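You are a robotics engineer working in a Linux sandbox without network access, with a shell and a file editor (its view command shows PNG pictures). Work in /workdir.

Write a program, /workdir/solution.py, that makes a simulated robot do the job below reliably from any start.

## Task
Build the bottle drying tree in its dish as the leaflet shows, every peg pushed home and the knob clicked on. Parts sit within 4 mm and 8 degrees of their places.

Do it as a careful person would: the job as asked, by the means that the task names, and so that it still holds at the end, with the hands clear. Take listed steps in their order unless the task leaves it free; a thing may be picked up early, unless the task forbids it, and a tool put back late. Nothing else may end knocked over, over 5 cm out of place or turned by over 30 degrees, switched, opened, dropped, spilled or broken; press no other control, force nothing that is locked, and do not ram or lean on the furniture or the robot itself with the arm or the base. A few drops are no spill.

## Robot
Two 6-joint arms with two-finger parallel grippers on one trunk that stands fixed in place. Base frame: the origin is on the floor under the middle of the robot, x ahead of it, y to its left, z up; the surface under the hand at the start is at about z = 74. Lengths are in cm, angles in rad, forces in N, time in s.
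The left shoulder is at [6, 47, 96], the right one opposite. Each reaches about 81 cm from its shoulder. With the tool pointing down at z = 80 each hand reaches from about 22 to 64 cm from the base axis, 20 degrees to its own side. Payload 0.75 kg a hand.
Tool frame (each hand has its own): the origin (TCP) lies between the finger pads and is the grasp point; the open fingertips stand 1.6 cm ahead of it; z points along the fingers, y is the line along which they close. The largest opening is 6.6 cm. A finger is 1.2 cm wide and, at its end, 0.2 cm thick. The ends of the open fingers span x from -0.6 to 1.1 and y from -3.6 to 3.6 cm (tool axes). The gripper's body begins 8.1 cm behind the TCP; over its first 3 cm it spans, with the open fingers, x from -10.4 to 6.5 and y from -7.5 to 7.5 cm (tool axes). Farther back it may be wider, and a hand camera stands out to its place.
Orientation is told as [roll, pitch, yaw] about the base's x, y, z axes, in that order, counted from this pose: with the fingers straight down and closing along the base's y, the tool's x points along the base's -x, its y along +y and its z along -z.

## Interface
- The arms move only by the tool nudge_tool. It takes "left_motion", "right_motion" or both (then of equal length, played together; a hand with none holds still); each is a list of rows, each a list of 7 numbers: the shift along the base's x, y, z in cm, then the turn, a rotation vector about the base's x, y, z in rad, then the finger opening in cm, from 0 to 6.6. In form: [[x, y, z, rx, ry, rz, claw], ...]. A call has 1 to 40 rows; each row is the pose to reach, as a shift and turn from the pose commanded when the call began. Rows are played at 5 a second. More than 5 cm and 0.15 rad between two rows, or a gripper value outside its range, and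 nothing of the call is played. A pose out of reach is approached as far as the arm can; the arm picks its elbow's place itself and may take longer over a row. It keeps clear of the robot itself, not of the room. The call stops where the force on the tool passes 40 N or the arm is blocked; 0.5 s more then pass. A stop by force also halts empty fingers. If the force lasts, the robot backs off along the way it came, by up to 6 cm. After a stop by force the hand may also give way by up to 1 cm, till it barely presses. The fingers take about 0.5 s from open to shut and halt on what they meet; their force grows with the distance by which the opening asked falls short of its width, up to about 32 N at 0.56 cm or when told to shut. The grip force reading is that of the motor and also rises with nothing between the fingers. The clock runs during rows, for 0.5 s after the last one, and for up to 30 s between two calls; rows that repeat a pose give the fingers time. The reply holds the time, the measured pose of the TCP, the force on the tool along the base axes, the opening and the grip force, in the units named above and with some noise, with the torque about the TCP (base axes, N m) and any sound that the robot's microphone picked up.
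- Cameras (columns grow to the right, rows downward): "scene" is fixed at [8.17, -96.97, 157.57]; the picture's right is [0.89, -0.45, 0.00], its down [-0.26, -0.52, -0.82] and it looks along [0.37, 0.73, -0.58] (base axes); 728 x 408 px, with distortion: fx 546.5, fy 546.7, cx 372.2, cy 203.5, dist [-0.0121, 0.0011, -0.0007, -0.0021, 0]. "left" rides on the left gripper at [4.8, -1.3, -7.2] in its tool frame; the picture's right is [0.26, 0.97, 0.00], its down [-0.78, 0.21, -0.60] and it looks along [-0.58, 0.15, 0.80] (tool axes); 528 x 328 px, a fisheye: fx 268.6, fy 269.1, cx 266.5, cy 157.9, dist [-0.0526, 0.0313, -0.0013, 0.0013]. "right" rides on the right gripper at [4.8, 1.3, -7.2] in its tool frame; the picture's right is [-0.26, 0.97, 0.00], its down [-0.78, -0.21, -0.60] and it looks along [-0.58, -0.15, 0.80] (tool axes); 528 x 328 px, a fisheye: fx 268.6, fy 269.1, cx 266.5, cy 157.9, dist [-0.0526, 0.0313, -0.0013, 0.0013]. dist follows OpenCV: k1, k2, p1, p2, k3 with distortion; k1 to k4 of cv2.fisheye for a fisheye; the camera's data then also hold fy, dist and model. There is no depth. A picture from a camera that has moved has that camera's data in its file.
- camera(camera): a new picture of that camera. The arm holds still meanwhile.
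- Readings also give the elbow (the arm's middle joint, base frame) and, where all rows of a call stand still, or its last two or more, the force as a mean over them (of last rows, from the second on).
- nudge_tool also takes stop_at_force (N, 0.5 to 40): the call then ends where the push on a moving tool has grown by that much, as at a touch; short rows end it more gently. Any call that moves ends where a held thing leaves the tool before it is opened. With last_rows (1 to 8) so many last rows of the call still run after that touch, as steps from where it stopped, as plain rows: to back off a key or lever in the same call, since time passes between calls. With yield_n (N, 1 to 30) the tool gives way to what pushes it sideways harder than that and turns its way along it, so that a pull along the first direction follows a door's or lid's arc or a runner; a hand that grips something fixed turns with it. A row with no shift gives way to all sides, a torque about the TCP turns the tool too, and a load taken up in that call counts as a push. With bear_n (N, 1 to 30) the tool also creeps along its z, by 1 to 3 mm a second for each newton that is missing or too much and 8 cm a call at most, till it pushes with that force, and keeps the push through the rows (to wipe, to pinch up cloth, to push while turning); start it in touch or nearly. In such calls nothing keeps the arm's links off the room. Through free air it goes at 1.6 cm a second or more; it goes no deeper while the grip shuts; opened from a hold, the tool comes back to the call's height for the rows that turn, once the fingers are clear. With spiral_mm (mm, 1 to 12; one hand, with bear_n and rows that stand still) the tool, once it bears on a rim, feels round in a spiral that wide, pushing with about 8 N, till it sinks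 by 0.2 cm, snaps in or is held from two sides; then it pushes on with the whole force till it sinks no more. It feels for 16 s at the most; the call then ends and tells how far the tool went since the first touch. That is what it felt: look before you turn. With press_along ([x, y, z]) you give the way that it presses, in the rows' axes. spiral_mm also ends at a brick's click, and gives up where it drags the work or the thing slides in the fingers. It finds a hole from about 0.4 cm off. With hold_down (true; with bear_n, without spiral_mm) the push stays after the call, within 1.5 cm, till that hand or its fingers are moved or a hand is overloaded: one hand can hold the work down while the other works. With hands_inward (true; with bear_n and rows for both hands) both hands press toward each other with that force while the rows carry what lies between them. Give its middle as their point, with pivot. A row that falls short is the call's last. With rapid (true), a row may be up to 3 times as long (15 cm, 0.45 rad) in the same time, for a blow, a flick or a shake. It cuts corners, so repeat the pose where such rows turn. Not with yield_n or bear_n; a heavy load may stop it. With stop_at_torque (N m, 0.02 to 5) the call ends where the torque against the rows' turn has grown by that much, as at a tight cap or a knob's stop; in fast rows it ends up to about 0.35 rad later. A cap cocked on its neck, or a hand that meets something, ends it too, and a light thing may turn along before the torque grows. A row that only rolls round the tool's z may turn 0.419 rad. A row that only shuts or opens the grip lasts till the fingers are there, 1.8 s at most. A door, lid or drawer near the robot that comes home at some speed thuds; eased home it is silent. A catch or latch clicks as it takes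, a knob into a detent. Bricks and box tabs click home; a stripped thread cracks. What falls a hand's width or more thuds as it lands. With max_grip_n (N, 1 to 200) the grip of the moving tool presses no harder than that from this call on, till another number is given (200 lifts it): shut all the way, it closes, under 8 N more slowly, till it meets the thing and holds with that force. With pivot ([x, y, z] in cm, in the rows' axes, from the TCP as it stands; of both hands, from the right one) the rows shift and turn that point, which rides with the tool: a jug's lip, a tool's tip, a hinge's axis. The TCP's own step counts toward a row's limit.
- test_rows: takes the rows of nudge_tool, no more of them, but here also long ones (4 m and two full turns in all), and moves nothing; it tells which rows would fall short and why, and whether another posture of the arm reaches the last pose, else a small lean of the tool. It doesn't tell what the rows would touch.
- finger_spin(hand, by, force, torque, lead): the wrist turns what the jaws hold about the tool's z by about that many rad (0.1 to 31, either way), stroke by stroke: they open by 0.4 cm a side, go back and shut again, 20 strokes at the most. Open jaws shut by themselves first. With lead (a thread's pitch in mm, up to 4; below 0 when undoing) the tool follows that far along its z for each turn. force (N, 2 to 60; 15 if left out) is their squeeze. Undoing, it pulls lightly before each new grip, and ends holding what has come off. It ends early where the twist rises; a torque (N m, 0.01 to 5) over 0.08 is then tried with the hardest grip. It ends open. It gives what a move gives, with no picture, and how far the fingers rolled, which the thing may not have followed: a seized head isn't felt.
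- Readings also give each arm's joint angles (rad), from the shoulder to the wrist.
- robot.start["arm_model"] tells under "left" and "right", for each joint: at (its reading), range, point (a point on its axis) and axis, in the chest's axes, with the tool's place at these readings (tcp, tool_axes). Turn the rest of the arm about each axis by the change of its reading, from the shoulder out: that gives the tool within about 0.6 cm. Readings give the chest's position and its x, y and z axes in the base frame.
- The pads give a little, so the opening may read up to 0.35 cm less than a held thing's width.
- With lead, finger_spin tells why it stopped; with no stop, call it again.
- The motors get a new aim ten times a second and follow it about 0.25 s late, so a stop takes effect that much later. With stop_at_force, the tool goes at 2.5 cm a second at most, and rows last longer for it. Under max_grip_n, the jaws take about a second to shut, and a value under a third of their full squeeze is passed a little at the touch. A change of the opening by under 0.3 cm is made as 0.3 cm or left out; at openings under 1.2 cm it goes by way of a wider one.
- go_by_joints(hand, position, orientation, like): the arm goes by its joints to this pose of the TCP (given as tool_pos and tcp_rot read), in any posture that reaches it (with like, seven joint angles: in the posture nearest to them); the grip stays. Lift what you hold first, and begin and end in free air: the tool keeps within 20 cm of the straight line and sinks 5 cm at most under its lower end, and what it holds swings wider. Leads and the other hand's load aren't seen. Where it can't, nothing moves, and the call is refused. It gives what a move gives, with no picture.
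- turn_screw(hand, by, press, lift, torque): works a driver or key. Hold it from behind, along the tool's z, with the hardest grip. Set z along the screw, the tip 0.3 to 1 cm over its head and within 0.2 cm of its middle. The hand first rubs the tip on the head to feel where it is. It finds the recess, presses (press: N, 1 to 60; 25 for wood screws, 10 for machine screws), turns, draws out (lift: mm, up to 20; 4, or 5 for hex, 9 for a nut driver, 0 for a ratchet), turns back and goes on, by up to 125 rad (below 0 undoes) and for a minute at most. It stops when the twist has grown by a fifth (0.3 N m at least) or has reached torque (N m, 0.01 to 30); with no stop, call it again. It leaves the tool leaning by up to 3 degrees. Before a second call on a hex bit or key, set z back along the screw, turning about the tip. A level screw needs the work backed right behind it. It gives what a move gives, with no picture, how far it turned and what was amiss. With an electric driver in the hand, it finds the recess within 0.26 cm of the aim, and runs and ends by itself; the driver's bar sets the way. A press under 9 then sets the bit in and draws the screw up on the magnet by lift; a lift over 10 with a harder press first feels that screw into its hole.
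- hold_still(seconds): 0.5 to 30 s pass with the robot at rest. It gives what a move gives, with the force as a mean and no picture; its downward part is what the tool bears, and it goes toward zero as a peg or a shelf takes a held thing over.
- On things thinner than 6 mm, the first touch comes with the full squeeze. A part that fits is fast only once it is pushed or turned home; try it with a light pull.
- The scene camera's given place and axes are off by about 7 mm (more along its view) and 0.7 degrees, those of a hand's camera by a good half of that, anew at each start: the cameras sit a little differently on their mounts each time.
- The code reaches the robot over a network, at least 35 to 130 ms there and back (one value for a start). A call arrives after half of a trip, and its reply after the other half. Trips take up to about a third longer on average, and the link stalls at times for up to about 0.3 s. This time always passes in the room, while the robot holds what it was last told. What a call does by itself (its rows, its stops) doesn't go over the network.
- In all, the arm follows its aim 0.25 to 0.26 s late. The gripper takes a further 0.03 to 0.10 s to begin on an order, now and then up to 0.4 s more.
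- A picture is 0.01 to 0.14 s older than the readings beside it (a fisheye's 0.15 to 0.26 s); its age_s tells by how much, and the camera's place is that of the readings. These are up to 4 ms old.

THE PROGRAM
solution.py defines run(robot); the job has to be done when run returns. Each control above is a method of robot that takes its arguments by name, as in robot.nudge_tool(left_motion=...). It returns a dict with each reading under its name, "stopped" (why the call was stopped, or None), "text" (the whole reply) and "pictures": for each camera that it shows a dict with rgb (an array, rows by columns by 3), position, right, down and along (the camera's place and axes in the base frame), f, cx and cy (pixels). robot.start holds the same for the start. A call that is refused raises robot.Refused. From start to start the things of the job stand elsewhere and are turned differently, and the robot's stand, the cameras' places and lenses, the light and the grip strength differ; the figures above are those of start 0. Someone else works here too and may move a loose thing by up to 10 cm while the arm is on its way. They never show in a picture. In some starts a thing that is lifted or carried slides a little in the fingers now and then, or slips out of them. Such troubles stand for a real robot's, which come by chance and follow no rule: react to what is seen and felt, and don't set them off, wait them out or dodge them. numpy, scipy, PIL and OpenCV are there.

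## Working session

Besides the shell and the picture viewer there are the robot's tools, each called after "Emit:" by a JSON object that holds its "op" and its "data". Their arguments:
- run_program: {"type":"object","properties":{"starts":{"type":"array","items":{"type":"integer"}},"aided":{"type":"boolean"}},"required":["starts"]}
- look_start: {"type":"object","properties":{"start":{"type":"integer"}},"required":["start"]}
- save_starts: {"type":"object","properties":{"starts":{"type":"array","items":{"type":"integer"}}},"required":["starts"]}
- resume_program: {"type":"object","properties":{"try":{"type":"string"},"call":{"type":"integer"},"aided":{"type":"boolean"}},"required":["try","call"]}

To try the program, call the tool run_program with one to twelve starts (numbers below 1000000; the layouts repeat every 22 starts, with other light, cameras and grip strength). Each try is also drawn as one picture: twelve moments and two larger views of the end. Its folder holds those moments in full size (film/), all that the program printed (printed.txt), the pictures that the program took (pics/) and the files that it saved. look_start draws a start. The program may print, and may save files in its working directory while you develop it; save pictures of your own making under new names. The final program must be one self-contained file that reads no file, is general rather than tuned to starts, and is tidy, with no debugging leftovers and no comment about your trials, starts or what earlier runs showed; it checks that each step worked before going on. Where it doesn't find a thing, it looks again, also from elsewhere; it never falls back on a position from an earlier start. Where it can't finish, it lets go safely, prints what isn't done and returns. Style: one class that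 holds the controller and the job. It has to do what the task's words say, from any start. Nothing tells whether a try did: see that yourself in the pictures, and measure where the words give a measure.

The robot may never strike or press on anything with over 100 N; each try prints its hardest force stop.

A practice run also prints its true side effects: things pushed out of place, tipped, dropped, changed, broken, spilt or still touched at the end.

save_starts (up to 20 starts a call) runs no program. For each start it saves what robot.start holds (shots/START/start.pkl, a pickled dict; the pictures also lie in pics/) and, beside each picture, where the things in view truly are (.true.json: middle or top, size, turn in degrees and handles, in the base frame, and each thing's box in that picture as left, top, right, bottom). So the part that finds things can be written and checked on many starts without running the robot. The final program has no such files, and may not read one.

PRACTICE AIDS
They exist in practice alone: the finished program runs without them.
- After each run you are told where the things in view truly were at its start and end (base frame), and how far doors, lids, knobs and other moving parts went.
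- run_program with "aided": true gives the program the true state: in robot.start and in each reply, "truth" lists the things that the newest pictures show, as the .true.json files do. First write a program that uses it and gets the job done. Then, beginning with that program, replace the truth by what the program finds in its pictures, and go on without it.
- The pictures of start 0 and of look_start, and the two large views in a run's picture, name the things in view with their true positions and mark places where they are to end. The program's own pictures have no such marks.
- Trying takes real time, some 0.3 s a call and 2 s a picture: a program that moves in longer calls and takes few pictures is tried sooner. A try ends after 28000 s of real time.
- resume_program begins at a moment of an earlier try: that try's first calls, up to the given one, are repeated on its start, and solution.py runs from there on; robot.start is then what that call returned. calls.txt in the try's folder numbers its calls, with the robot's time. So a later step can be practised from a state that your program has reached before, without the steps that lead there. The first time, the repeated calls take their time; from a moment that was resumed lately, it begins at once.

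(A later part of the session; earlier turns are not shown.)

```bash
cd /workdir; cat src/35_plans.py src/40_job.py
```

```text
    # ---------------------------------------------------------------- planning

    def holds(self, arm, parts):
        """For each style of grip the handiest way to grip one of these parts, as a task without a seat."""
        if arm.load:
            return [Record(arm=arm, part=part, hold=inverse(self.in_hand(arm)), cost=0.0)
                    for part in parts if part is arm.load.part]
        best = {}
        for part in parts:
            kit, obstacles, lying = KIT[part.kind], self.obstacles([part]), part in self.lying(part.kind)
            count = {"loose": 4 if part.kind == "hub" else 16, "built": 1}.get(part.state, 0)
            styles, opening = [(lean, 0.0, 0.6 * lean) for lean in (FALLEN_LEANS if lying else kit.leans)], kit.opening
            if lying and part.kind == "peg":
                styles, opening = CROSSWISE, NARROW
            for (lean, shift, cost), k in product(styles, range(count)):
                hold = hold_on(part.kind, lean, 2 * np.pi * k / count, shift)
                tool = part.frame @ hold
                if lying and tool[2, 2] > -0.76:
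                    continue
                if part.state == "loose":
                    cost += 4 * abs(tool[2, 1]) * (styles is CROSSWISE)
                    tools = [tool, raised(tool, -kit.retreat), shifted(tool, 3 * UP), shifted(tool, 9 * UP)]
                    cost += self.effort(arm, tools, opening, obstacles, floor=min(BOARD, tool[2, 3] - 2.2))
                if cost < (best[lean, shift].cost if (lean, shift) in best else np.inf):
                    best[lean, shift] = Record(arm=arm, part=part, hold=hold, opening=opening, cost=cost)
        return list(best.values())

    def handiest(self, parts):
        """The tasks, best first, with which either hand can hold one of these parts."""
        tasks = [task for arm in self.arms.values() for task in self.holds(arm, parts)]
        return sorted(tasks, key=lambda task: task.cost)

    def placings(self, holds, parent, seat, motion=STILL):
        """The tasks, best first, that bring a part in one of these holds to a seat on the tree after a motion of it."""
        tasks = []
        for task in holds:
            part, kit = task.part, KIT[task.part.kind]
            obstacles = self.obstacles([part] + [parent] * (part.kind == "knob"), motion)
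            count = 4 if part.keyed else 16
            angles, costs = 2 * np.pi * np.arange(count) / count, np.zeros(count)
            if part.kind == "peg":
                angles, costs = np.pi + PEG_SPINS - np.arctan2(-task.hold[0, 1], task.hold[1, 1]), 0.3 * abs(PEG_SPINS)
            targets = [motion @ parent.frame @ spun(seat, angle) for angle in angles]
            costs += [self.effort(task.arm, [target @ task.hold, raised(target @ task.hold, -kit.retreat),
                                             raised(target, kit.way + 4) @ task.hold], kit.opening, obstacles)
                      for target in targets]
            if part.kind == "cup" and not part.keyed:
                costs += min(costs.reshape(4, 4).min(0).max(), 6)
            tasks += [Record(**{**vars(task), "cost": task.cost + cost}, parent=parent, seat=spun(seat, angle),
                             tool=target @ task.hold, aside=(0, 0), caught=False, eyes=[task.arm])
                      for angle, target, cost in zip(angles, targets, costs) if cost < np.inf]
        return sorted(tasks, key=lambda task: task.cost)

    def plan_part(self, part, parent):
        """The best task that puts a part on the top of the tree, or None."""
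        height = {"dish": DISH_SEAT, "hub": HUB_SEAT, "cup": CUP_SEAT}[parent.kind]
        seat = pose(about_z(QUARTER / 2 * (parent.kind == "hub")), height * UP)
        return next(iter(self.placings(self.handiest([part]), parent, seat)), None)

    def plan_pair(self, hub):
        """The tasks for the next two opposite pegs of a hub, and by how much the tree has to turn for them."""
        pegs = {round(np.arctan2(peg.seat[1, 3], peg.seat[0, 3]) / QUARTER) % 4: peg
                for peg in self.built if peg.parent is hub and peg.kind == "peg"}
        undone = [k for k in range(4) if not all(j in pegs and self.finished(pegs[j]) for j in (k, (k + 2) % 4))]
        begun = [k for k in undone if k in pegs or (k + 2) % 4 in pegs]
        spare = {arm.name: self.holds(arm, self.ready_pegs()) for arm in self.arms.values()}
        choices = []
        for k in begun or undone:
            facing = heading(hub.frame) + k * QUARTER
            choices += [(0.0, 0.0, k)] * bool(np.sin(facing) > 0.6)
            choices += [(1 + 0.2 * abs(spin) + 0.3 * abs(self.turned() + spin) + 9 * (spin * self.barred > 0), spin, k)
                        for spin in wrapped(PAIR_HEADINGS - facing) if 0.1 < abs(spin) < 2.2]
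        best = (np.inf, None, 0.0)
        for cost, spin, k in sorted(choices):
            if cost >= best[0]:
                break
            sides = [self.placings(self.holds(arm, [pegs[j]]) if j in pegs else spare[arm.name], hub,
                                   raised(socket_frame(j), -SOCKET_DEPTH), swing_about(self.dish.frame, spin))[:8]
                     for arm, j in zip(self.arms.values(), (k, (k + 2) % 4))]
            for task in sides[0] + sides[1]:
                task.balls = self.arm_balls(task.arm, self.joints_for(task.arm, task.tool), KIT["peg"].opening)
            for pair in product(*sides):
                gap = gap_between(pair[0].balls, pair[1].balls)
                total = cost + pair[0].cost + pair[1].cost + max(3 - gap, 0)
                if gap > 1.2 and total < best[0] and pair[0].part is not pair[1].part:
                    best = (total, list(pair), spin)
        return best[1:]

    def plan_stroke(self, hub, motions, least, leads=(0,)):
        """The task with which an arm grips the top post to take the tree through at least so many of these
        motions, or None. Its lead numbers the motion at which it grips, its count tells how many it manages."""
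        kit, best = KIT["hub"], (np.inf, None)
        obstacles = [self.obstacles([hub], motion) for motion in motions]
        for arm, lean, k, lead in product(self.arms.values(), STROKE_LEANS, range(4), leads):
            hold, worst = hold_on("hub", lean, k * QUARTER, 0.1), 0.0
            for count in () if arm.load else range(lead + 1, len(motions) + 1):
                tool = motions[count - 1] @ hub.frame @ hold
                tools = [tool, raised(tool, -kit.retreat)]
                worst = max(worst, self.effort(arm, tools, kit.opening, obstacles[count - 1]))
                if worst == np.inf:
                    break
                cost = worst + lean + 0.4 * lead + 1.5 * (count < len(motions)) + 0.4 * (len(motions) - count)
                if count >= min(least, len(motions)) and cost < best[0]:
                    ahead = pose(about_z(heading(motions[lead]))) @ hold
                    best = (cost, Record(arm=arm, part=hub, hold=ahead, opening=kit.opening, lead=lead, count=count))
        return best[1]

    def plan_shift(self):
        """A short free shift of the dish after which both arms reach well round the tree; zero if they do now."""
        middle = self.dish.frame[:3, 3]

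        def stretch(shift):
            reaches = np.array([np.linalg.norm((middle + shift - arm.shoulder)[:2]) for arm in self.arms.values()])
            return max(reaches.min() - 60, 0) + max(reaches.max() - 68, 0) + 0.3 * np.linalg.norm(shift)

        shifts = [length * about_z(angle)[:, 0] for length in (2.5, 3.2, 3.8) for angle in np.arange(1.9, 4.5, 0.2)]
        free = [shift for shift in shifts
                if all(self.vacant("dish", middle + shift * share, 1.5, self.dish) for share in (0.5, 1))]
        return min([np.zeros(3)] + free, key=stretch)

    def supposing(self, part, frame, question):
        """The answer to a question about a part, if that stood loose in a pose and both hands were free."""
        left, right = self.arms.values()
        before = part.frame, part.state, left.load, right.load
        part.frame, part.state, left.load, right.load = frame, "loose", None, None
        answer = question(part)
        part.frame, part.state, left.load, right.load = before
        return answer

    def plan_stand(self, task, suits):
        """A free place, nearest first, on which a part in this hold can be put down and which suits, or None."""
        arm, part, kit = task.arm, task.part, KIT[task.part.kind]
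        obstacles, middle, rest, margin = self.obstacles([part]), self.dish.frame[:3, 3], STILL, 2.5
        if crosswise(part, task.hold):
            rotation = about_y(QUARTER) @ about_z(-np.arctan2(task.hold[1, 2], task.hold[0, 2]))
            rest, margin = pose(rotation, [-PEG_LENGTH / 2, 0, 1.4]), 4.0
        places = [np.array([x, middle[1] + y, BOARD]) for y in range(-22, 23, 4)
                  for x in np.arange(max(self.leaflet_foot() - 25, 24), self.leaflet_foot() - 6, 4)]
        for place in sorted(places, key=lambda place: np.linalg.norm(place - self.parking(arm)[:3, 3] * [1.6, 0.3, 1])):
            if not self.vacant(part.kind, place, margin, part):
                continue
            frames = [pose(about_z(k * QUARTER / 4), place) @ rest for k in range(16)]
            costs = [self.effort(arm, [frame @ task.hold, raised(frame @ task.hold, -kit.retreat),
                                       shifted(frame, 5 * UP) @ task.hold], kit.opening, obstacles) for frame in frames]
            if min(costs) < 3 and self.supposing(part, frames[np.argmin(costs)], suits):
                return frames[np.argmin(costs)]
        return None

    def plan_takeover(self, arm, tool):
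        """The best task with which the other hand takes the peg that an arm offers in a pose, or None."""
        other, kit, frame = self.other(arm), KIT["peg"], tool @ self.in_hand(arm)
        obstacles, tasks = np.vstack([self.obstacles() + [0, 0, 0, 2],
                                      self.arm_balls(arm, self.joints_for(arm, tool), kit.width)]), []
        for (lean, shift, cost), k in product(TAKING_OVER, range(8)):
            hold = hold_on("peg", lean, k * QUARTER / 2, shift)
            if self.strain(self.joints_for(other, frame @ hold)) < np.inf:
                cost += max(self.effort(other, [frame @ hold, raised(frame @ hold, -kit.retreat)], opening, obstacles)
                            for opening in (kit.width, kit.opening))
                tasks.append(Record(arm=other, part=arm.load.part, hold=hold, opening=kit.opening, cost=cost))
        return min((task for task in tasks if task.cost < np.inf), key=lambda task: task.cost, default=None)

    def plan_offer(self, arm):
        """The pose in which an arm best offers its peg to the other hand, or None."""
        obstacles, offers, best = self.obstacles(), [], (np.inf, None)
        for place, yaw, lean, roll in product(SHOW_PLACES, (0.3, 0.8, 1.3), (0.2, 0.7, 1.2), np.arange(-2.4, 2.5, 0.6)):
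            tool = pose(hand_turn(yaw * arm.sign, lean) @ about_z(roll), place - 4 * UP)
            cost = self.effort(arm, [tool, raised(tool, -KIT["peg"].retreat)], OPEN, obstacles, 4.5)
            offers.append((cost + self.exposure(place), tool))
        for cost, tool in sorted(offers, key=lambda offer: offer[0])[:150]:
            task = self.plan_takeover(arm, tool) if cost < np.inf else None
            if task and cost + task.cost < best[0]:
                best = (cost + task.cost, tool)
        return best[1]

    # ---------------------------------------------------------------- the job

    def set_aside(self, arm, *wishes):
        """Frees a hand; the part goes on a place that suits one of the wishes, or else on any."""
        task = self.holds(arm, [arm.load.part])[0]
        for suits in (*wishes, lambda _: True):
            frame = self.plan_stand(task, suits)
            if frame is not None:
                self.put_down(arm, frame)
                return
        raise Trouble(f"there is no place for the {task.part.kind}")

    def relay(self, parts, suits):
        """Stands one of these parts on a place that suits. False if there is no way to do that."""
        for task in (task for part in parts if part.state == "loose" for task in self.handiest([part])):
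            frame = self.plan_stand(task, suits)
            if frame is not None:
                self.take([task])
                self.withdraw()
                self.put_down(task.arm, frame)
                return True
        return False

    def need(self, kind):
        """Raises the trouble that there is no part of a kind to go on with; missing and lying ones are sought anew."""
        missing = self.those(kind, "missing", "glimpsed")
        for part in missing + self.lying(kind):
            part.state, part.sought = "missing", False
        raise Trouble(f"a {kind} is not to be found" if missing else f"no {kind} can be brought to its seat")

    def add_part(self, parts, kind, parent):
        """One move towards having one of these parts on the top of the tree; the most awkward hub goes first."""
        def suits(part):
            return self.plan_part(part, parent)

        parts = [part for part in parts if part.state == "held"] or parts
        tasks = [task for task in (self.plan_part(part, parent) for part in parts) if task]
        if not tasks:
            laden = [arm for arm in self.arms.values() if arm.load]
            if laden:
                self.set_aside(laden[0], *[suits] * (laden[0].load.part in parts))
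            elif not self.relay(parts, suits):
                self.need(kind)
            return
        task = max(tasks, key=lambda task: task.cost)
        if task.part.state == "loose":
            self.take([task])
        elif kind == "cup" and not task.part.keyed:
            self.key_cup(task.arm)
        else:
            self.assemble([task])

    def regrip(self, arm):
        """One move towards holding a peg from its tip."""
        if self.other(arm).load:
            self.set_aside(self.other(arm))
            return
        self.watch(arm)
        tool = self.plan_offer(arm)
        if tool is None:
            self.set_aside(arm)
        else:
            self.hand_over(arm, tool)

    def add_pegs(self, hub):
        """One move towards the next two pegs. They go in together, so that their pushes do not tip the tree.

        A lying peg is picked up when that is easy, or when there is no other. A hand that has no peg within its
        reach gets one stood there by the other.
        """
        def suits(peg):
            return all(self.holds(arm, [peg]) for arm in self.arms.values()) and self.plan_pair(hub)[0]

        laden = [arm for arm in self.arms.values() if arm.load]
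        for arm in laden:
            if crosswise(arm.load.part, inverse(self.in_hand(arm))):
                self.regrip(arm)
                return
        tasks, spin = self.plan_pair(hub)
        fallen = [] if laden or spin else self.handiest(self.lying("peg"))
        if fallen and (tasks is None or fallen[0].cost < 2.5):
            self.take(fallen[:1])
        elif tasks is None and not laden:
            if not self.relay(self.ready_pegs(), suits):
                self.need("peg")
        elif tasks is None or spin and laden and (len(laden) == 2 or self.barred):
            self.set_aside(laden[0], suits)
        elif spin:
            self.turn_tree(hub, spin)
        elif any(task.part.state == "loose" for task in tasks):
            self.take([task for task in tasks if task.part.state == "loose"])
        else:
            self.barred = 0
            self.assemble(tasks)

    def home(self, part):
        return self.clicked if part.kind == "knob" else not part.proud

    def finished(self, part):
        """Whether a built part is home, or more pressing would not help."""
        return self.home(part) or part.pressings >= 3

    def undone(self, done):
        """What the leaflet still asks for."""
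        home = [part.kind for part in self.built if done(part)]
        return {kind: KIT[kind].count - home.count(kind) for kind in ("hub", "peg", "cup", "knob")
                if home.count(kind) < KIT[kind].count}

    def step(self):
        """Does the next thing that the state of the job calls for."""
        self.withdraw()
        for arm in self.arms.values():
            if not arm.calibrated:
                self.calibrate(arm)
        if self.dish.state != "loose" or not all(part.sought for part in self.unfound()):
            self.search()
        stack = [self.dish] + [part for part in self.built if part.kind != "peg"]
        top = stack[-1]
        pegs = [part for part in self.built if part.kind == "peg" and part.parent is top and self.finished(part)]
        if self.dish.state != "loose":
            self.need("dish")
        elif not self.dish.keyed:
            self.key_dish()
        elif not self.finished(top):
            self.add_part([top], top.kind, top.parent)
        elif top.kind == "hub" and self.site is None:
            self.draw_near(top)
        elif top.kind == "hub" and len(pegs) < 4:
            self.add_pegs(top)
        elif STACK[len(stack)] == "cup" and abs(self.turned()) > 0.35 and self.idle < 7:
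            self.turn_tree(top, -self.turned())
        else:
            self.add_part(self.those(STACK[len(stack)], "loose", "held"), STACK[len(stack)], top)

    def attempt(self, action, *arguments):
        try:
            action(*arguments)
        except (Trouble, self.robot.Refused) as trouble:
            print("Setback:", trouble)

    def clear_hands(self):
        self.attempt(self.withdraw)
        for arm in self.arms.values():
            for _ in range(3):
                if arm.load:
                    self.attempt(self.set_aside, arm)
                    self.attempt(self.withdraw)
            self.attempt(self.travel, arm, self.parking(arm))

    def build(self):
        """Works until the tree is finished, or until many moves in a row have brought it no further."""
        least = np.inf
        while self.undone(self.finished) and self.idle < 26:
            self.attempt(self.step)
            left = sum(self.undone(self.finished).values())
            least, self.idle = min(least, left), (self.idle + 1) * (left >= least)
        self.clear_hands()
        left = ", ".join(f"{count} x {kind}" for kind, count in self.undone(self.home).items())
        print(f"Not in place: {left}." if left else "The drying tree is built.")
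```

View /workdir/runs/039_start43/film.png

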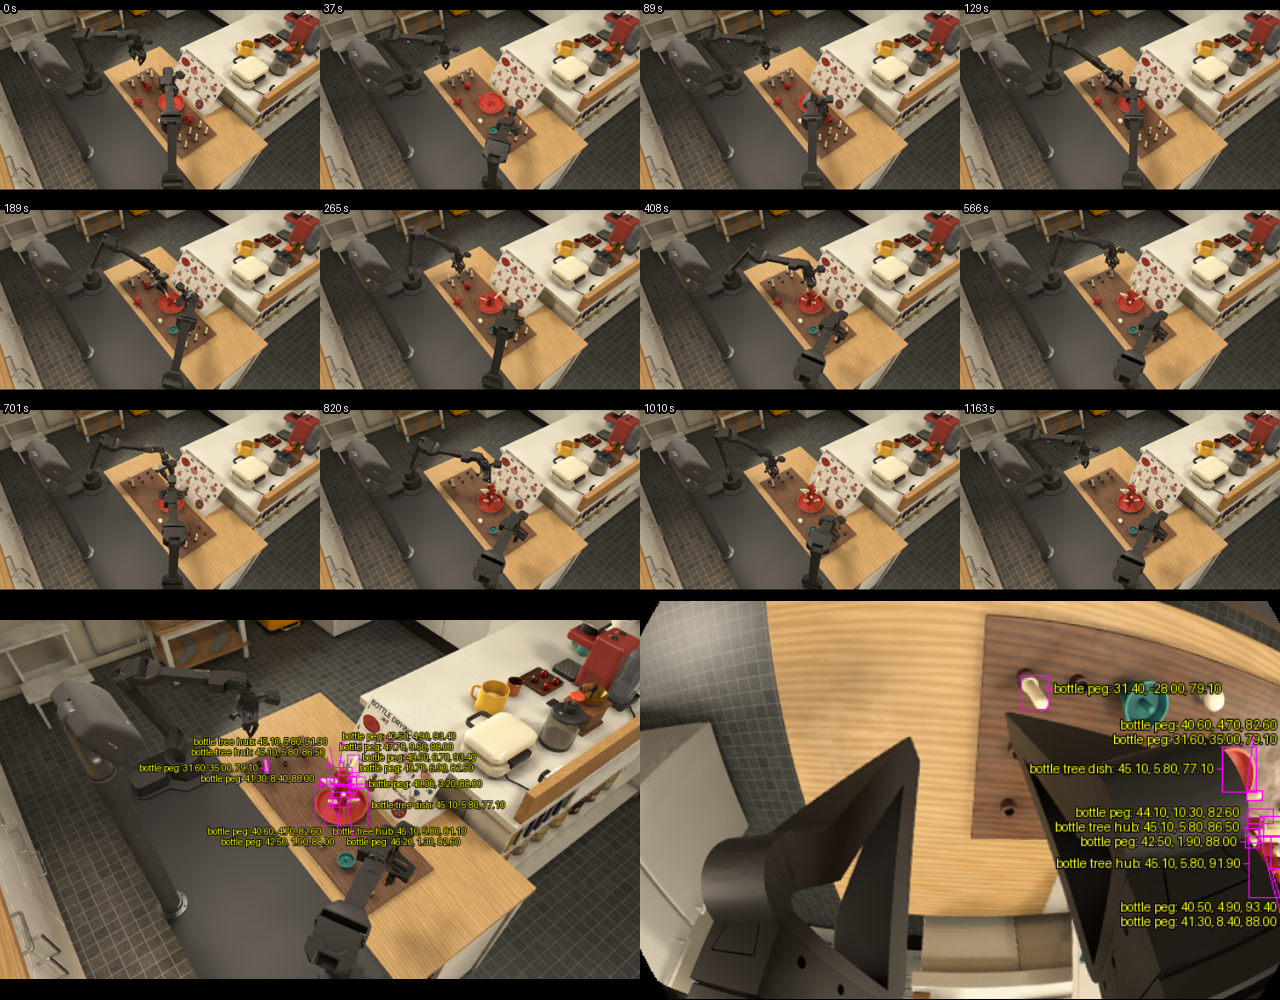

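```bash
cd /workdir; head -c 1500 runs/039_start43/calls.txt; echo; tail -20 runs/039_start43/calls.txt | cut -c1-200; cat src/dev.py | head -160; cat rp.py; cat mo.py
```

```text
1 0.9 s go_by_joints
2 2.0 s go_by_joints
3 5.2 s nudge_tool
4 7.8 s nudge_tool
5 7.8 s camera
6 11.0 s nudge_tool
7 11.1 s camera
8 15.1 s nudge_tool
9 15.2 s camera
10 17.8 s nudge_tool
11 17.9 s camera
12 21.5 s nudge_tool
13 24.7 s nudge_tool
14 24.8 s camera
15 27.7 s nudge_tool
16 27.8 s camera
17 31.5 s nudge_tool
18 31.6 s camera
19 34.8 s nudge_tool
20 34.9 s camera
21 36.8 s nudge_tool
22 36.9 s camera
23 38.8 s nudge_tool
24 38.9 s camera
25 41.3 s nudge_tool
26 41.4 s camera
27 43.1 s nudge_tool
28 43.1 s camera
29 45.4 s nudge_tool
30 45.5 s camera
31 47.3 s nudge_tool
32 47.4 s camera
33 49.2 s nudge_tool
34 49.3 s camera
35 50.9 s nudge_tool
36 51.0 s camera
37 53.8 s nudge_tool
38 53.9 s camera
39 57.1 s nudge_tool
40 57.2 s camera
41 59.7 s nudge_tool
42 59.8 s camera
43 62.3 s nudge_tool
44 62.3 s camera
45 65.1 s nudge_tool
46 65.2 s camera
47 67.6 s nudge_tool
48 67.7 s camera
49 71.5 s nudge_tool
50 71.6 s camera
51 73.7 s nudge_tool
52 73.8 s camera
53 77.2 s nudge_tool
54 82.0 s nudge_tool
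55 82.1 s camera
56 83.5 s nudge_tool
57 85.9 s nudge_tool
58 86.0 s camera
59 88.6 s nudge_tool
60 91.0 s nudge_tool
61 93.4 s nudge_tool
62 94.6 s nudge_tool
63 96.2 s nudge_tool
64 100.4 s nudge_tool
65 100.5 s camera
66 104.9 s nudge_tool
67 105.0 s camera
68 105.2 s camera
69 105.4 s camera
70 107.0 s nudge_tool
71 109.4 s nudge_tool
72 111.8 s nudge_tool
73 111.8 s camera
74 112.2 s camera
75 114.7 s nudge_tool
76 117.1 s nudge_tool
77 119.5 s nudge_tool
78 121.
759 1140.3 s nudge_tool
760 1142.7 s nudge_tool
761 1142.8 s camera
762 1142.9 s camera
763 1144.9 s nudge_tool
764 1146.9 s nudge_tool
765 1147.0 s camera
766 1148.5 s nudge_tool
767 1148.5 s camera
768 1150.8 s nudge_tool
769 1150.9 s camera
770 1152.1 s nudge_tool
771 1152.2 s camera
772 1154.1 s nudge_tool
773 1156.5 s nudge_tool
774 1156.6 s camera
775 1156.7 s camera
776 1158.7 s nudge_tool
777 1160.7 s nudge_tool
778 1162.7 s nudge_tool


import pickle,os,time,traceback
np.set_printoptions(precision=2,suppress=True,linewidth=200)
RESUME=None
MAXSTEPS=999
MAXTROUBLE=5
MAXREAL=3000
class Done(BaseException): pass
class Spy:
    def __init__(s,robot):
        s.r=robot; s.start=robot.start; s.Refused=robot.Refused; s.n=0; s.truth=robot.start.get('truth'); s.log=[]
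    def __getattr__(s,k):
        f=getattr(s.r,k)
        def g(**kw):
            o=f(**kw); s.n+=1; s.truth=o.get('truth',s.truth)
            if k=='camera': s.log.append((s.n,k,kw,o))
            return o
        return g
def F(v,d=2): return '('+' '.join('%.*f'%(d,x) for x in v)+')'
def nm(p): return p.kind+str((p.slot-42)//6)
class Dev(TreeBuilder):
    def __init__(s,robot):
        s.robot=Spy(robot); s.steps=0; s.nstep=0; s.troubles=0
        os.makedirs('ov',exist_ok=True); os.makedirs('st',exist_ok=True); s.out=open('dev.txt','w'); s.det=open('det.txt','w'); s.t0=time.time()
        if RESUME:
            s.robot.n,d=pickle.load(open(RESUME,'rb')); s.__dict__.update(d); s.nstep-=1; [vars(s).setdefault(k,0) for k in('lag','barred','idle')]
        else: super().__init__(s.robot); s.wake()
    def say(s,*a):
        for f in (s.out,s.det): print('[%d]'%s.robot.n,*a,file=f,flush=True)
    def detail(s,*a): print('[%d]  '%s.robot.n,*a,file=s.det,flush=True)
    def note(s,reply):
        super().note(reply)
        if reply['stopped'] or reply.get('heard'): s.say('  !!',reply['stopped'],reply.get('heard'))
        a=getattr(s,'moving',None)
        if a and (a.load or s.h0 is not None):
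            if s.h0 is None: s.h0=s.t_grip
            s.detail('mv hand %.1f z%.2f'%(np.degrees(heading(s.tool(a)@inverse(s.h0))),(s.tool(a)-s.h0)[2,3]),'w',s.width(a),'f',F(reply[a.name+'_wrist_force'],0),s.tree())
        if 'out of reach' in reply['text']: s.say('  !! reach',[(k[:5],v[:150]) for k,v in reply.items() if 'out of reach' in k])
    def checkpoint(s,name):
        d={k:v for k,v in s.__dict__.items() if k not in('robot','out','det','lastfit','t0','steps','troubles')}
        pickle.dump((s.robot.n,d),open(f'st/{name}.pkl','wb'))
    def step(s):
        s.n0=s.robot.n; s.nstep+=1; s.checkpoint('%d'%s.robot.n); s.steps+=1
        if s.steps>MAXSTEPS or s.troubles>=MAXTROUBLE or time.time()-s.t0>MAXREAL: raise Done()
        s.detail('STEP t=%.0f real %.0f'%(s.reading['t'],time.time()-s.t0)); s.n0=s.robot.n
        down=['%s%s t%s y%d'%(t['name'].split()[-1],F(t['centre'],1),t.get('tilt'),t['yaw']) for t in s.robot.truth or [] if t['centre'][2]<78.3 and t['name'].split()[-1] in('peg','hub') or t['name'].split()[-1] in('cup','knob','dish') and t.get('tilt',0)>20 and t['centre'][2]<80]
        if down and down!=getattr(s,'down',0): s.say('  DOWN',down); s.down=down
        super().step()
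    def attempt(s,f,*a):
        try: f(*a)
        except (Trouble,s.robot.Refused) as e: s.troubles+=1; s.say('TROUBLE',e,'/'.join(dict.fromkeys(x.name for x in traceback.extract_tb(e.__traceback__)[1:])))
    def new_view(s,arm,picture,width):
        v=super().new_view(arm,picture,width); v.n=s.robot.n; v.big=cv2.resize(picture['rgb'],None,fx=2,fy=2,interpolation=cv2.INTER_CUBIC); v.txt=[]; return v
    def mark(s,v,places,c):
        for p in places: cv2.circle(v.big,(int(p[0]*2+1),int(p[1]*2+1)),1,c,-1)
    def save(s,v): cv2.imwrite('ov/%04d.jpg'%v.n,v.big[::-1,::-1,::-1])
    def align(s,*a,**k):
        f=s.lastfit=super().align(*a,**k)
        if f: f.places=s.pixels(a[0],carry(nudged(a[2],f.twist),f.points)); f.redness=0
        return f
    def creamy(s,*a): s.lastfit.redness=t=super().creamy(*a); return t
    def true_of(s,p):
        T=[t for t in s.robot.truth or [] if t['name'].split()[-1]==p.kind]
        if not T: return ''
        c=carry(s.place_of(p),UP*{'dish':2.1,'hub':3.5,'peg':4.1,'cup':2.4,'knob':1.8}[p.kind]); t=min(T,key=lambda t:np.linalg.norm(c-t['centre']))
        if np.linalg.norm(c-t['centre'])>4: return 'T?'
        return 'T'+F(c-t['centre'],1)+('y%.0f'%np.degrees(wrapped(heading(s.place_of(p))-np.radians(t['yaw']),QUARTER)) if p.keyed else '')+('t%d'%t['tilt'] if t['tilt'] and p.kind!='peg' else '')
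    def track(s,v,p):
        old=p.frame; s.lastfit=None; ok=super().track(v,p); f=s.lastfit
        if f is not None and f.count>=30:
            s.mark(v,f.places,(0,255,0) if ok else (255,128,0))
            if not ok or p.kind!='peg' or f.surprise>12: v.txt.append('%s%s n%d sh%.2f r%.1f su%.0f d%.2f %s'%('' if ok else 'X',nm(p),f.count,f.share,f.redness,f.surprise,np.linalg.norm(p.frame[:3,3]-old[:3,3]),s.true_of(p) if ok else ''))
        return ok
    def track_load(s,v):
        l=v.arm.load; old=l.frame; ok=super().track_load(v); f=s.lastfit; m=s.true_mount(v.arm); tw=twist_between(m@old,m@l.frame)
        if f is not None: s.mark(v,f.places,(0,255,255) if ok else (255,0,0)); v.txt.append('LOAD%s n%d sh%.2f su%.0f %s%s'%('' if ok else 'X',f.count,f.share,f.surprise,F(tw[:3]*57,0),F(tw[3:])))
        if not ok or np.linalg.norm(carry(m@l.frame@inverse(m@old),PAD)-PAD)>.3 or np.linalg.norm(tw[:3])>.07: s.say('  load',v.arm.name,nm(l.part),v.txt[-1:] )
        return ok
    def try_place(s,v,p,place):
        s.lastfit=None; super().try_place(v,p,place); f=s.lastfit; ok=p.state=='glimpsed'
        if f is not None: s.mark(v,f.places,(255,255,0) if ok else (255,0,255)); v.txt.append('%s%s%s n%d sh%.2f su%.0f'%('+' if ok else '-',nm(p),F(place[:2,3],0)+('t%.1f'%tilt_of(place) if tilt_of(place) else ''),f.count,f.share,f.surprise))
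    def watch(s,a):
        before=[p.state for p in s.parts]; v=super().watch(a); s.save(v); s.detail('see',a.name[0],' | '.join(v.txt))
        for p,b in zip(s.parts,before):
            if p.state=='missing' and b!='missing': s.say('  gone',nm(p),b,F(p.frame[:2,3],0))
        return v
    def find_fingers(s,v):
        ok=super().find_fingers(v); s.detail('fingers',v.arm.name,ok,len(v.arm.pads_seen),v.arm.errors[15:18]); return ok
    def key_spin(s,v,frame,outline):
        r=super().key_spin(v,frame,outline); s.say('  key',v.arm.name,r and '%.0f'%np.degrees(r))
        if r is not None: f=spun(frame,r); s.mark(v,s.pixels(v,carry(f,outline(f)[0])),(255,0,255))
        s.save(v); return r
    def search(s):
        super().search(); s.say('search: unfound',[nm(p) for p in s.unfound()],' '.join(nm(p)+F(p.frame[:2,3],0) for p in s.those(None,'loose') if p.kind not in('peg','holder')))
    def take(s,T):
        (s.say if any(tilt_of(t.part.frame)>LYING and t.part.state=='loose' or t.part.frame[2,3]>85 and t.part.state=='loose' for t in T) else s.detail)('take@%d'%s.n0,*['%s %s lean %.2f s%.1f c%.1f %s%s %s'%(t.arm.name,nm(t.part),np.arccos(min(1,-t.hold[2,2])),carry(t.hold,PAD)[2],getattr(t,'cost',0),F(t.part.frame[:3,3],1),F(t.part.frame[:3,2]),s.true_of(t.part)) for t in T]); super().take(T)
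    def grip(s,A,o):
        super().grip(A,o)
        if o==0: s.detail('grip',[s.width(a) for a in A])
    def note_load(s,t):
        miss=twist_between(inverse(t.hold),inverse(s.tool(t.arm))@t.part.frame); c=carry(inverse(s.tool(t.arm))@t.part.frame@t.hold,PAD)-PAD
        (s.say if np.linalg.norm(c)>.3 else s.detail)('  got',t.arm.name[0],nm(t.part),'off',F(c),F(miss[:3]*57,0),'w',s.width(t.arm)); s.t_grip=s.tool(t.arm); super().note_load(t)
    def shake(s,moves,*a,**k):
        super().shake(moves,*a,**k)
        if getattr(s,'pressing',None): s.pressing[1].append('%.0fN '%np.linalg.norm(moves[0][2])+''.join(F(s.off_seat(t)) for t in s.pressing[0]))
    def line_up(s,T):
        s.pressing=(T,[])
        try: super().line_up(T)
        finally: L=s.pressing[1]; s.pressing=None; s.detail('line_up',' '.join(x[3:] for x in L[-4:]))
    def press(s,T,trial):
        s.pressing=(T,['from '+''.join(F(s.off_seat(t)) for t in T)]); r=None
        try: r=super().press(T,trial); return r
        finally:
            L=s.pressing[1]; s.pressing=None; s.detail('press','\n      '.join(L)); s.say('  press',r,L[0][5:],'->',L[-1])
    def assemble(s,T):
        s.say('assemble@%d'%s.n0,*['%s %s c%.1f'%(t.arm.name[0],nm(t.part),t.cost) for t in T],'t=%.0f'%s.reading['t']); super().assemble(T)
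    def leave(s,T):
        if T: s.say('  leave',*['%.2f'%s.off_seat(t)[2] for t in T])
        super().leave(T)
    def check_seats(s,A,P):
        P0=list(P); super().check_seats(A,P)
        s.say('  seat',*[nm(p)+F((inverse(p.parent.frame@p.seat)@p.frame)[:3,3])+(' PROUD' if p.proud else '') for p in P0],s.true_of(P0[0]) if len(P0)==1 else '')
    def move_tree(s,t,M):
        n=s.n0; s.moving=t.arm; s.h0=None
        try: super().move_tree(t,M)
        finally: s.moving=None
        M=M[-1]; s.say('move@%d'%n,t.arm.name[0],'lean %.1f'%np.arccos(min(1,-t.hold[2,2])),'lead %d by %.0f'%(t.lead,np.degrees(heading(M[-1]))),'turned %.0f'%np.degrees(s.turned()),F(s.dish.frame[:2,3],1),s.true_of(t.part),s.tree())
    def tree(s):
        T=sorted([t for t in s.robot.truth or [] if t['name'].split()[-1] in('hub','dish') and np.linalg.norm(np.subtract(t['centre'][:2],s.dish.frame[:2,3]))<4],key=lambda t:t['centre'][2])
        return 'true yaws '+' '.join('%d%s%s'%(t['yaw'],'/t%d'%t['tilt'] if t['tilt'] else '','/z%.1f'%t['centre'][2] if round(t['centre'][2],1) not in(77.1,81.1,86.5,91.9) else '') for t in T) if T else ''
    def final(s):
        T=s.robot.truth
        if not T: return ''
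        k=lambda n:[t for t in T if t['name'].split()[-1]==n]
        if not k('dish'): return 'no dish'
        d=np.array(k('dish')[0]['centre']); H=sorted(k('hub'),key=lambda t:t['centre'][2]); out=[]
        for p in [p for p in k('peg') if np.hypot(*(p['centre']-d)[:2])<7]:
            h=min(H,key=lambda h:abs(h['centre'][2]+1.5-p['centre'][2])); v=np.subtract(p['centre'],h['centre'])
            out.append((np.hypot(*v[:2])-4.65)*.66+(v[2]-1.5)*.75)
        d0=[t for t in s.robot.start['truth'] if t['name'].endswith('dish')]
        return 'pegs %d proud max %.2f'%(len(out),max(out+[-9]))+' z'+F([t['centre'][2] for t in H+k('cup')+k('knob')],1)+' '+s.tree()+(' dish moved %.1f %d'%(np.linalg.norm(d-d0[0]['centre']),k('dish')[0]['yaw']-d0[0]['yaw']) if d0 else '')
    def hand_over(s,a,tool):
        p=a.load.part; h=inverse(s.in_hand(a)); s.say('hand_over@%d'%s.n0,a.name,nm(p),'s=%.1f lean %.2f'%(carry(h,PAD)[2],np.arccos(-h[2,2])),F(tool[:3,3],0)); super().hand_over(a,tool)
    def sort_ends(s,v,p):
        z=p.frame[:3,2]; super().sort_ends(v,p)
        v.txt.append('collar %.2f'%p.collar)
        if z@p.frame[:3,2]<0: s.say('  flipped',nm(p),'%.2f'%p.collar)
    def put_down(s,a,f): s.say('put_down',nm(a.load.part),F(f[:2,3],0)); super().put_down(a,f)
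    def lose(s,a): s.say('  LOST',nm(a.load.part),F(s.tool(a)[:3,3],0)); super().lose(a)
def job(s): s.build()
def run(robot):
    s=Dev(robot)
    try: job(s)
    except Done: pass
    except Exception: s.say(traceback.format_exc()); print(traceback.format_exc())
    s.say('END t=%.0f real %.0f'%(s.reading['t'],time.time()-s.t0),s.undone(s.home),s.final())
    pickle.dump(s.robot.log,open('log.pkl','wb'))
"""offline replay helper: st(run,n) -> Dev state without robot; pic(run,n) -> camera reply"""
import pickle,sys,numpy as np,os,cv2,time
import solution as S
sys.modules['__main__'].__dict__.update({k:v for k,v in S.__dict__.items() if not k.startswith('__')})
class R0: 
    n=0; truth=None
    class Refused(Exception): pass
def st(run,n):
    s=S.Dev.__new__(S.Dev); s.robot=R0(); s.robot.n,d=pickle.load(open(f'/workdir/runs/{run}/st/{n}.pkl','rb')); s.__dict__.update(d); [vars(s).setdefault(k,0) for k in("lag","barred","idle")]; [vars(p).setdefault("collar",0.) for p in s.parts]
    s.out=open('/dev/null','w'); s.det=sys.stdout; s.t0=time.time(); os.makedirs('/workdir/ov',exist_ok=True); return s
_L={}
def pic(run,n):
    if run not in _L: _L[run]={m:o for m,c,k,o in pickle.load(open(f'/workdir/runs/{run}/log.pkl','rb'))}
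    return _L[run][n]
def use(s,run,n):
    o=pic(run,n); s.robot.n=n; s.robot.truth=o.get('truth'); s.robot.camera=lambda camera:o
    if 'left_tool_pos' in o: s.reading=o
    return s.arms[list(o['pictures'])[0]]
import sys,glob,cv2,numpy as np
ims=[]
for a in sys.argv[1:]:
    r,n=a.split(':'); im=cv2.imread(f'/workdir/runs/{r}/ov/{int(n):04d}.jpg'); im=cv2.resize(im,None,fx=.6,fy=.6,interpolation=cv2.INTER_AREA); cv2.putText(im,a[-10:],(5,20),0,.6,(0,255,255),2); ims.append(im)
while len(ims)%2: ims.append(ims[0]*0)
cv2.imwrite('/workdir/v/a.png',np.vstack([np.hstack(ims[i:i+2]) for i in range(0,len(ims),2)]))
```

```bash
cd /workdir; ls runs/039_start43/pics | grep png | tail -14; cat > mp.py <<'E'
import sys,cv2,numpy as np,glob
r=sys.argv[1]; ims=[]
for n in sys.argv[2:]:
    f=glob.glob(f'/workdir/runs/{r}/pics/{int(n):03d}_*.png')[0]; im=cv2.imread(f)[::-1,::-1].copy(); cv2.putText(im,f.split('/')[-1],(5,20),0,.6,(0,255,255),2); ims.append(im)
while len(ims)%3: ims.append(ims[0]*0)
cv2.imwrite('/workdir/v/a.png',np.vstack([np.hstack(ims[i:i+3]) for i in range(0,len(ims),3)]))
E
cat runs/039_start43/pics/$(ls runs/039_start43/pics | grep json | tail -1); diff old/src_034/30_hands.py src/30_hands.py; diff old/src_034/25_survey.py src/25_survey.py
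```

```text
807_left.png
808_left.png
811_left.png
813_left.png
815_left.png
817_right.png
820_left.png
821_left.png
824_left.png
826_left.png
828_left.png
830_right.png
833_left.png
834_left.png
{"position": [26.93, 34.19, 89.47], "right": [-0.2107, 0.9776, 0.0087], "down": [0.7897, 0.165, 0.5908], "along": [0.5761, 0.1314, -0.8068], "f": 268.6, "cx": 266.5, "cy": 157.9, "fy": 269.1, "dist": [-0.0526, 0.0313, -0.0013, 0.0013], "model": "fisheye", "age_s": 0.229}23a24,31
>     def keep_in_sight(self, task):
>         """Makes sure that a task's part is still much where the grip on it was planned."""
>         before = task.part.frame
>         self.expect([task.arm], [task.part])
>         change = twist_between(before @ task.hold, task.part.frame @ task.hold)
>         if np.linalg.norm(change[:3]) > 0.5 or np.linalg.norm(change[3:]) > 2.5:
>             raise Trouble(f"the {task.part.kind} is not quite where it was")
> 
32c40
<             task.arm.opening = kit.opening
---
>             task.arm.opening = task.opening
35c43
<             self.expect([task.arm], [task.part])
---
>             self.keep_in_sight(task)
43c51
<             self.expect([task.arm], [task.part])
---
>             self.keep_in_sight(task)
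54c62
<                 self.grip([task.arm], kit.opening)
---
>                 self.grip([task.arm], task.opening)
81c89
<         """Stands the held part on the board."""
---
>         """Puts the held part on the board."""
85c93
<             return raised(frame, height) @ inverse(self.in_hand(arm))
---
>             return shifted(frame, height * UP) @ inverse(self.in_hand(arm))
97c105
<         if self.place_of(part)[2, 3] > BOARD + 0.7:
---
>         if self.place_of(part)[2, 3] > frame[2, 3] + 0.7:
102a111,129
>     def hand_over(self, arm, tool):
>         """Offers the held peg in a pose and takes it with the other hand, to which it is a loose part meanwhile."""
>         self.travel(arm, tool)
>         self.watch(arm)
>         task, load = self.plan_takeover(arm, self.tool(arm)), arm.load
>         if task is None:
>             raise Trouble("the other hand cannot get at the peg")
>         peg, pivot = load.part, self.tool(arm)[:3, 1]
>         peg.frame, peg.state, arm.load, arm.way_out = self.place_of(peg), "loose", None, self.tool(arm)
>         swing = np.r_[pivot, np.cross(pivot, peg.frame[:3, 3] - carry(self.tool(arm), PAD))]
>         self.detach(peg, np.diag(np.repeat([0.04, 0.5], 3) ** 2) + 0.15 ** 2 * np.outer(swing, swing))
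>         try:
>             self.take([task])
>         finally:
>             if not task.arm.load:
>                 peg.state, arm.load, arm.way_out = "held", load, None
>         task.arm.way_out, arm.way_out = None, raised(self.tool(arm), -KIT["peg"].retreat)
>         self.grip([arm], KIT["peg"].opening)
> 
315c342,343
<         stroke = [shifted(motions[k], UP * np.interp(k - tiers, (0, 4, 20), RISE)) for k in range(task.lead, task.count)]
---
>         stroke = [shifted(motions[k], UP * np.interp(k - tiers, (0, 4, 20), RISE))
>                   for k in range(task.lead, task.count)]
14c14,15
<         near = [(np.linalg.norm(part.frame[:3, 3] - eye), part) for part in self.those(None, "glimpsed", "loose", "built")]
---
>         near = [(np.linalg.norm(part.frame[:3, 3] - eye), part)
>                 for part in self.those(None, "glimpsed", "loose", "built")]
20a22,23
>             if part.kind == "peg" and tilt_of(part.frame) > LYING and part.frame[2, 3] < BOARD + 3:
>                 self.sort_ends(view, part)
24,25c27,28
<                     part.state, part.sought, part.astray = "loose", False, False
<                 if part.state != "built" and not self.plausible(part.kind, part.frame[:3, 3], part):
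---
>                     part.state, part.sought, part.astray = "loose", False, tilt_of(part.frame) > 0.1
>                 if part.state != "built" and not self.plausible(part.kind, middle_of(part.kind, part.frame), part):
45c48
<         twin = any(np.linalg.norm(part.frame[:2, 3] - place[:2]) < FOOTPRINT[kind]
---
>         twin = any(np.linalg.norm((middle_of(kind, part.frame) - place)[:2]) < FOOTPRINT[kind]
67c70
<                 hidden = shadowed(places + UP - eye, self.obstacles() - [*eye, -0.3])
---
>                 hidden = shadowed(1.03 * (places + UP - eye), self.obstacles() - [*eye, -0.3])
81,82c84,85
<             place = frame[:3, 3] + camera[:3, :3] @ fit.twist[3:]
<             if tilt_of(frame) > LYING or self.vacant(part.kind, place, -0.5):
---
>             place = middle_of(part.kind, camera @ nudged(inverse(camera) @ frame, fit.twist))
>             if self.plausible(part.kind, place) if tilt_of(frame) > LYING else self.vacant(part.kind, place, -0.5):
85c88
<                 part.state, part.misses, part.seen_from = "glimpsed", 0, camera[:3, 3]
---
>                 part.state, part.misses, part.collar, part.seen_from = "glimpsed", 0, 0.0, camera[:3, 3]
127c130
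<         return min(self.arms.values(), key=lambda arm: np.linalg.norm(place[:2] - arm.shoulder[:2]) + 15 * bool(arm.load))
---
>         return min(self.arms.values(), key=lambda arm: np.linalg.norm((place - arm.shoulder)[:2]) + 15 * bool(arm.load))
169c172,173
<             spin = self.key_spin(view, inverse(self.camera(view)) @ dish.frame, self.outliner(view, dish, SHAPES["dish"][1:]))
---
>             post = self.outliner(view, dish, SHAPES["dish"][1:])
>             spin = self.key_spin(view, inverse(self.camera(view)) @ dish.frame, post)
179a184,188
>     def exposure(self, place):
>         """The cost of holding a part up at a place; it is least over the bare board to either side of the dish."""
>         ahead, aside, height = place - self.dish.frame[:3, 3]
>         return 0.1 * np.hypot(ahead + 6, abs(aside) - 17) + 0.02 * height
> 
186c195
<             cost = self.effort(arm, [tool], 0, obstacles, 4.5)
---
>             cost = self.effort(arm, [tool], 0, obstacles, 4.5) + self.exposure(place)
```

```bash
cd /workdir; python3 mp.py 039_start43 824 826 828 830 833 834
```

```text
(no output)
```

View /workdir/v/a.png

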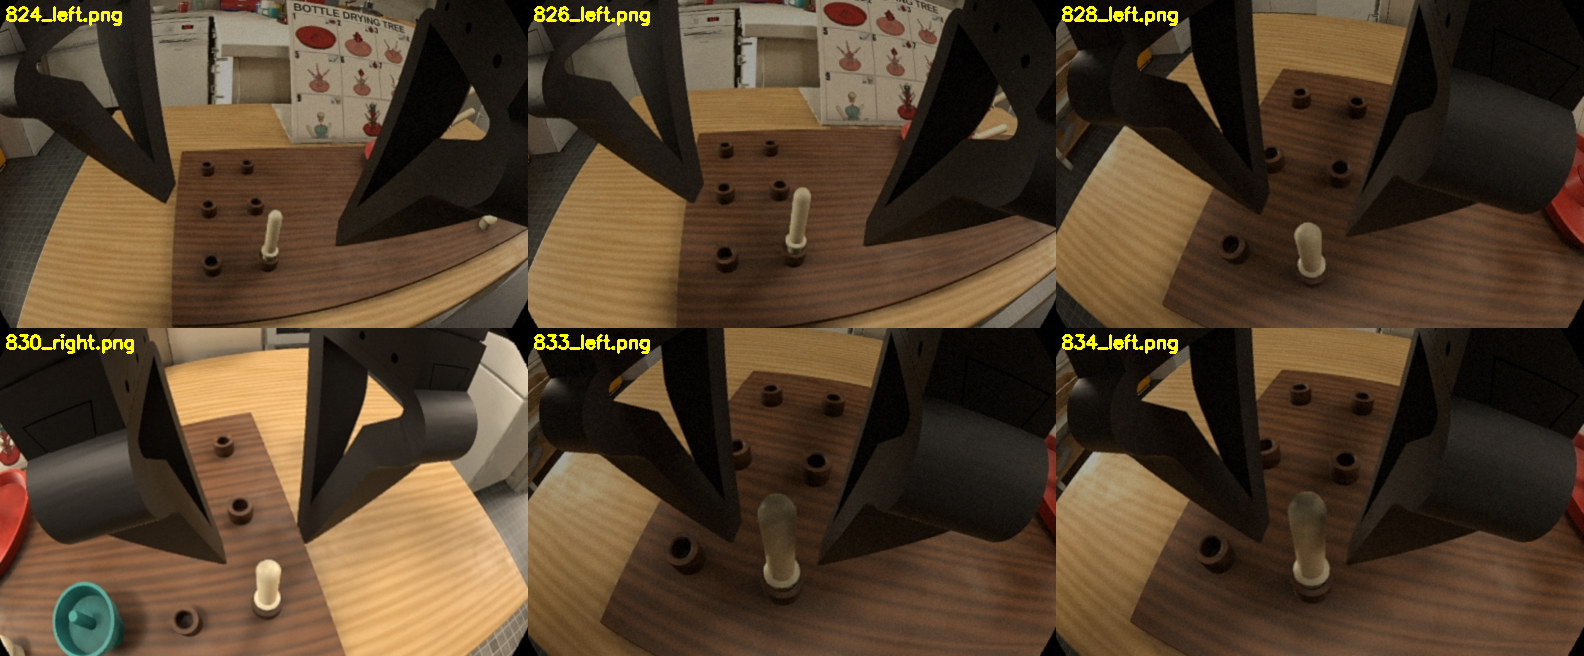

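```bash
cd /workdir; python3 - <<'E'
import cv2,numpy as np
im=cv2.imread('runs/039_start43/pics/833_left.png')[::-1,::-1,::-1].astype(float)
im=cv2.GaussianBlur(im,(0,0),1.5)
for y in range(170,260,12): print(y,im[y,250+ (y-170)//20].round(), 'bg',im[y,215].round(), im[y,283].round())
print(np.percentile(im[...,1],[50,90,99]))
import glob
for s in range(32,44):
    print(s,[ (h,np.percentile(cv2.imread(f'runs/039_start{s}/pics/000_{h}.png')[...,1],[50,90,99]).tolist()) for h in('left','right')])
E
ls runs/039_start32/pics | grep png | wc -l; awk '{print $1,$2,$4}' runs/039_start32/calls.txt | sed -n 60,200p | tr '\n' ';'
```

```text
170 [62. 53. 36.] bg [57. 35. 20.] [48. 32. 19.]
182 [64. 54. 37.] bg [47. 29. 17.] [51. 32. 19.]
194 [65. 52. 33.] bg [46. 29. 18.] [62. 40. 24.]
206 [72. 56. 34.] bg [57. 36. 21.] [62. 39. 23.]
218 [78. 60. 37.] bg [47. 31. 19.] [52. 34. 21.]
230 [81. 62. 38.] bg [51. 33. 21.] [59. 37. 22.]
242 [82. 63. 39.] bg [51. 33. 20.] [52. 33. 20.]
254 [104.  90.  64.] bg [37. 24. 15.] [45. 30. 18.]
[ 38.19981283 103.27340661 136.67467863]
32 [('left', [82.0, 183.0, 228.0]), ('right', [100.0, 205.0, 230.0])]
33 [('left', [113.0, 244.0, 250.0]), ('right', [135.0, 251.0, 255.0])]
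34 [('left', [95.0, 215.0, 232.0]), ('right', [97.0, 202.0, 215.0])]
35 [('left', [123.0, 234.0, 246.0]), ('right', [109.0, 204.0, 219.0])]
36 [('left', [114.0, 254.0, 255.0]), ('right', [85.0, 207.0, 219.0])]
37 [('left', [104.0, 219.0, 255.0]), ('right', [115.0, 218.0, 237.0])]
38 [('left', [95.0, 224.0, 248.0]), ('right', [114.0, 222.0, 232.0])]
39 [('left', [89.0, 199.0, 240.0]), ('right', [105.0, 234.0, 251.0])]
40 [('left', [114.0, 234.0, 252.0]), ('right', [112.0, 219.0, 230.0])]
41 [('left', [114.0, 238.0, 249.0]), ('right', [129.0, 244.0, 255.0])]
42 [('left', [104.0, 233.0, 253.0]), ('right', [127.0, 231.0, 240.0])]
43 [('left', [64.0, 153.0, 169.0]), ('right', [98.0, 227.0, 245.0])]
813
60 86.7 camera;61 89.7 nudge_tool;62 89.7 camera;63 92.5 nudge_tool;64 92.5 camera;65 94.9 nudge_tool;66 94.9 camera;67 97.8 nudge_tool;68 97.8 camera;69 101.6 nudge_tool;70 101.6 camera;71 104.2 nudge_tool;72 104.2 camera;73 106.3 nudge_tool;74 106.4 camera;75 109.9 nudge_tool;76 109.9 camera;77 113.2 nudge_tool;78 113.2 camera;79 117.4 nudge_tool;80 117.5 camera;81 121.1 nudge_tool;82 121.1 camera;83 125.0 nudge_tool;84 125.1 camera;85 129.0 nudge_tool;86 129.1 camera;87 133.2 nudge_tool;88 133.2 camera;89 137.6 nudge_tool;90 137.8 camera;91 141.5 nudge_tool;92 141.6 camera;93 146.5 nudge_tool;94 146.5 camera;95 151.3 nudge_tool;96 154.7 nudge_tool;97 154.7 camera;98 158.0 nudge_tool;99 158.0 camera;100 161.5 nudge_tool;101 161.6 camera;102 165.4 nudge_tool;103 165.5 camera;104 169.8 nudge_tool;105 169.9 camera;106 174.9 nudge_tool;107 174.9 camera;108 178.0 nudge_tool;109 178.0 camera;110 182.5 nudge_tool;111 182.6 camera;112 187.3 nudge_tool;113 187.4 camera;114 190.1 nudge_tool;115 190.1 camera;116 195.2 nudge_tool;117 195.3 camera;118 198.8 nudge_tool;119 198.8 camera;120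 201.4 nudge_tool;121 201.4 camera;122 205.9 nudge_tool;123 206.0 camera;124 209.9 nudge_tool;125 210.0 camera;126 213.7 nudge_tool;127 213.7 camera;128 218.1 nudge_tool;129 218.1 camera;130 223.0 nudge_tool;131 223.1 camera;132 226.3 nudge_tool;133 228.6 nudge_tool;134 228.7 camera;135 233.2 nudge_tool;136 235.5 nudge_tool;137 237.9 nudge_tool;138 239.0 nudge_tool;139 240.6 nudge_tool;140 245.4 nudge_tool;141 245.4 camera;142 250.4 nudge_tool;143 250.5 camera;144 251.4 camera;145 252.8 camera;146 254.8 nudge_tool;147 257.1 nudge_tool;148 259.5 nudge_tool;149 259.5 camera;150 261.4 camera;151 265.0 nudge_tool;152 267.4 nudge_tool;153 269.7 nudge_tool;154 272.0 nudge_tool;155 274.4 nudge_tool;156 276.7 nudge_tool;157 279.1 nudge_tool;158 281.4 nudge_tool;159 283.8 nudge_tool;160 285.5 nudge_tool;161 285.6 camera;162 287.6 camera;163 290.6 nudge_tool;164 292.4 nudge_tool;165 292.4 camera;166 294.6 camera;167 299.1 nudge_tool;168 299.2 camera;169 302.0 nudge_tool;170 302.1 camera;171 304.1 nudge_tool;172 304.2 camera;173 307.6 nudge_tool;174 307.7 camera;175 311.3 nudge_tool;176 311.4 camera;177 315.2 nudge_tool;178 315.2 camera;179 319.8 nudge_tool;180 319.8 camera;181 323.4 nudge_tool;182 323.5 camera;183 327.7 nudge_tool;184 327.8 camera;185 332.0 nudge_tool;186 332.1 camera;187 335.3 nudge_tool;188 335.3 camera;189 340.1 nudge_tool;190 340.1 camera;191 344.6 nudge_tool;192 344.6 camera;193 348.0 nudge_tool;194 348.1 camera;195 350.7 nudge_tool;196 350.8 camera;197 353.1 nudge_tool;198 353.1 camera;199 358.0 nudge_tool;200 358.0 camera;
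```

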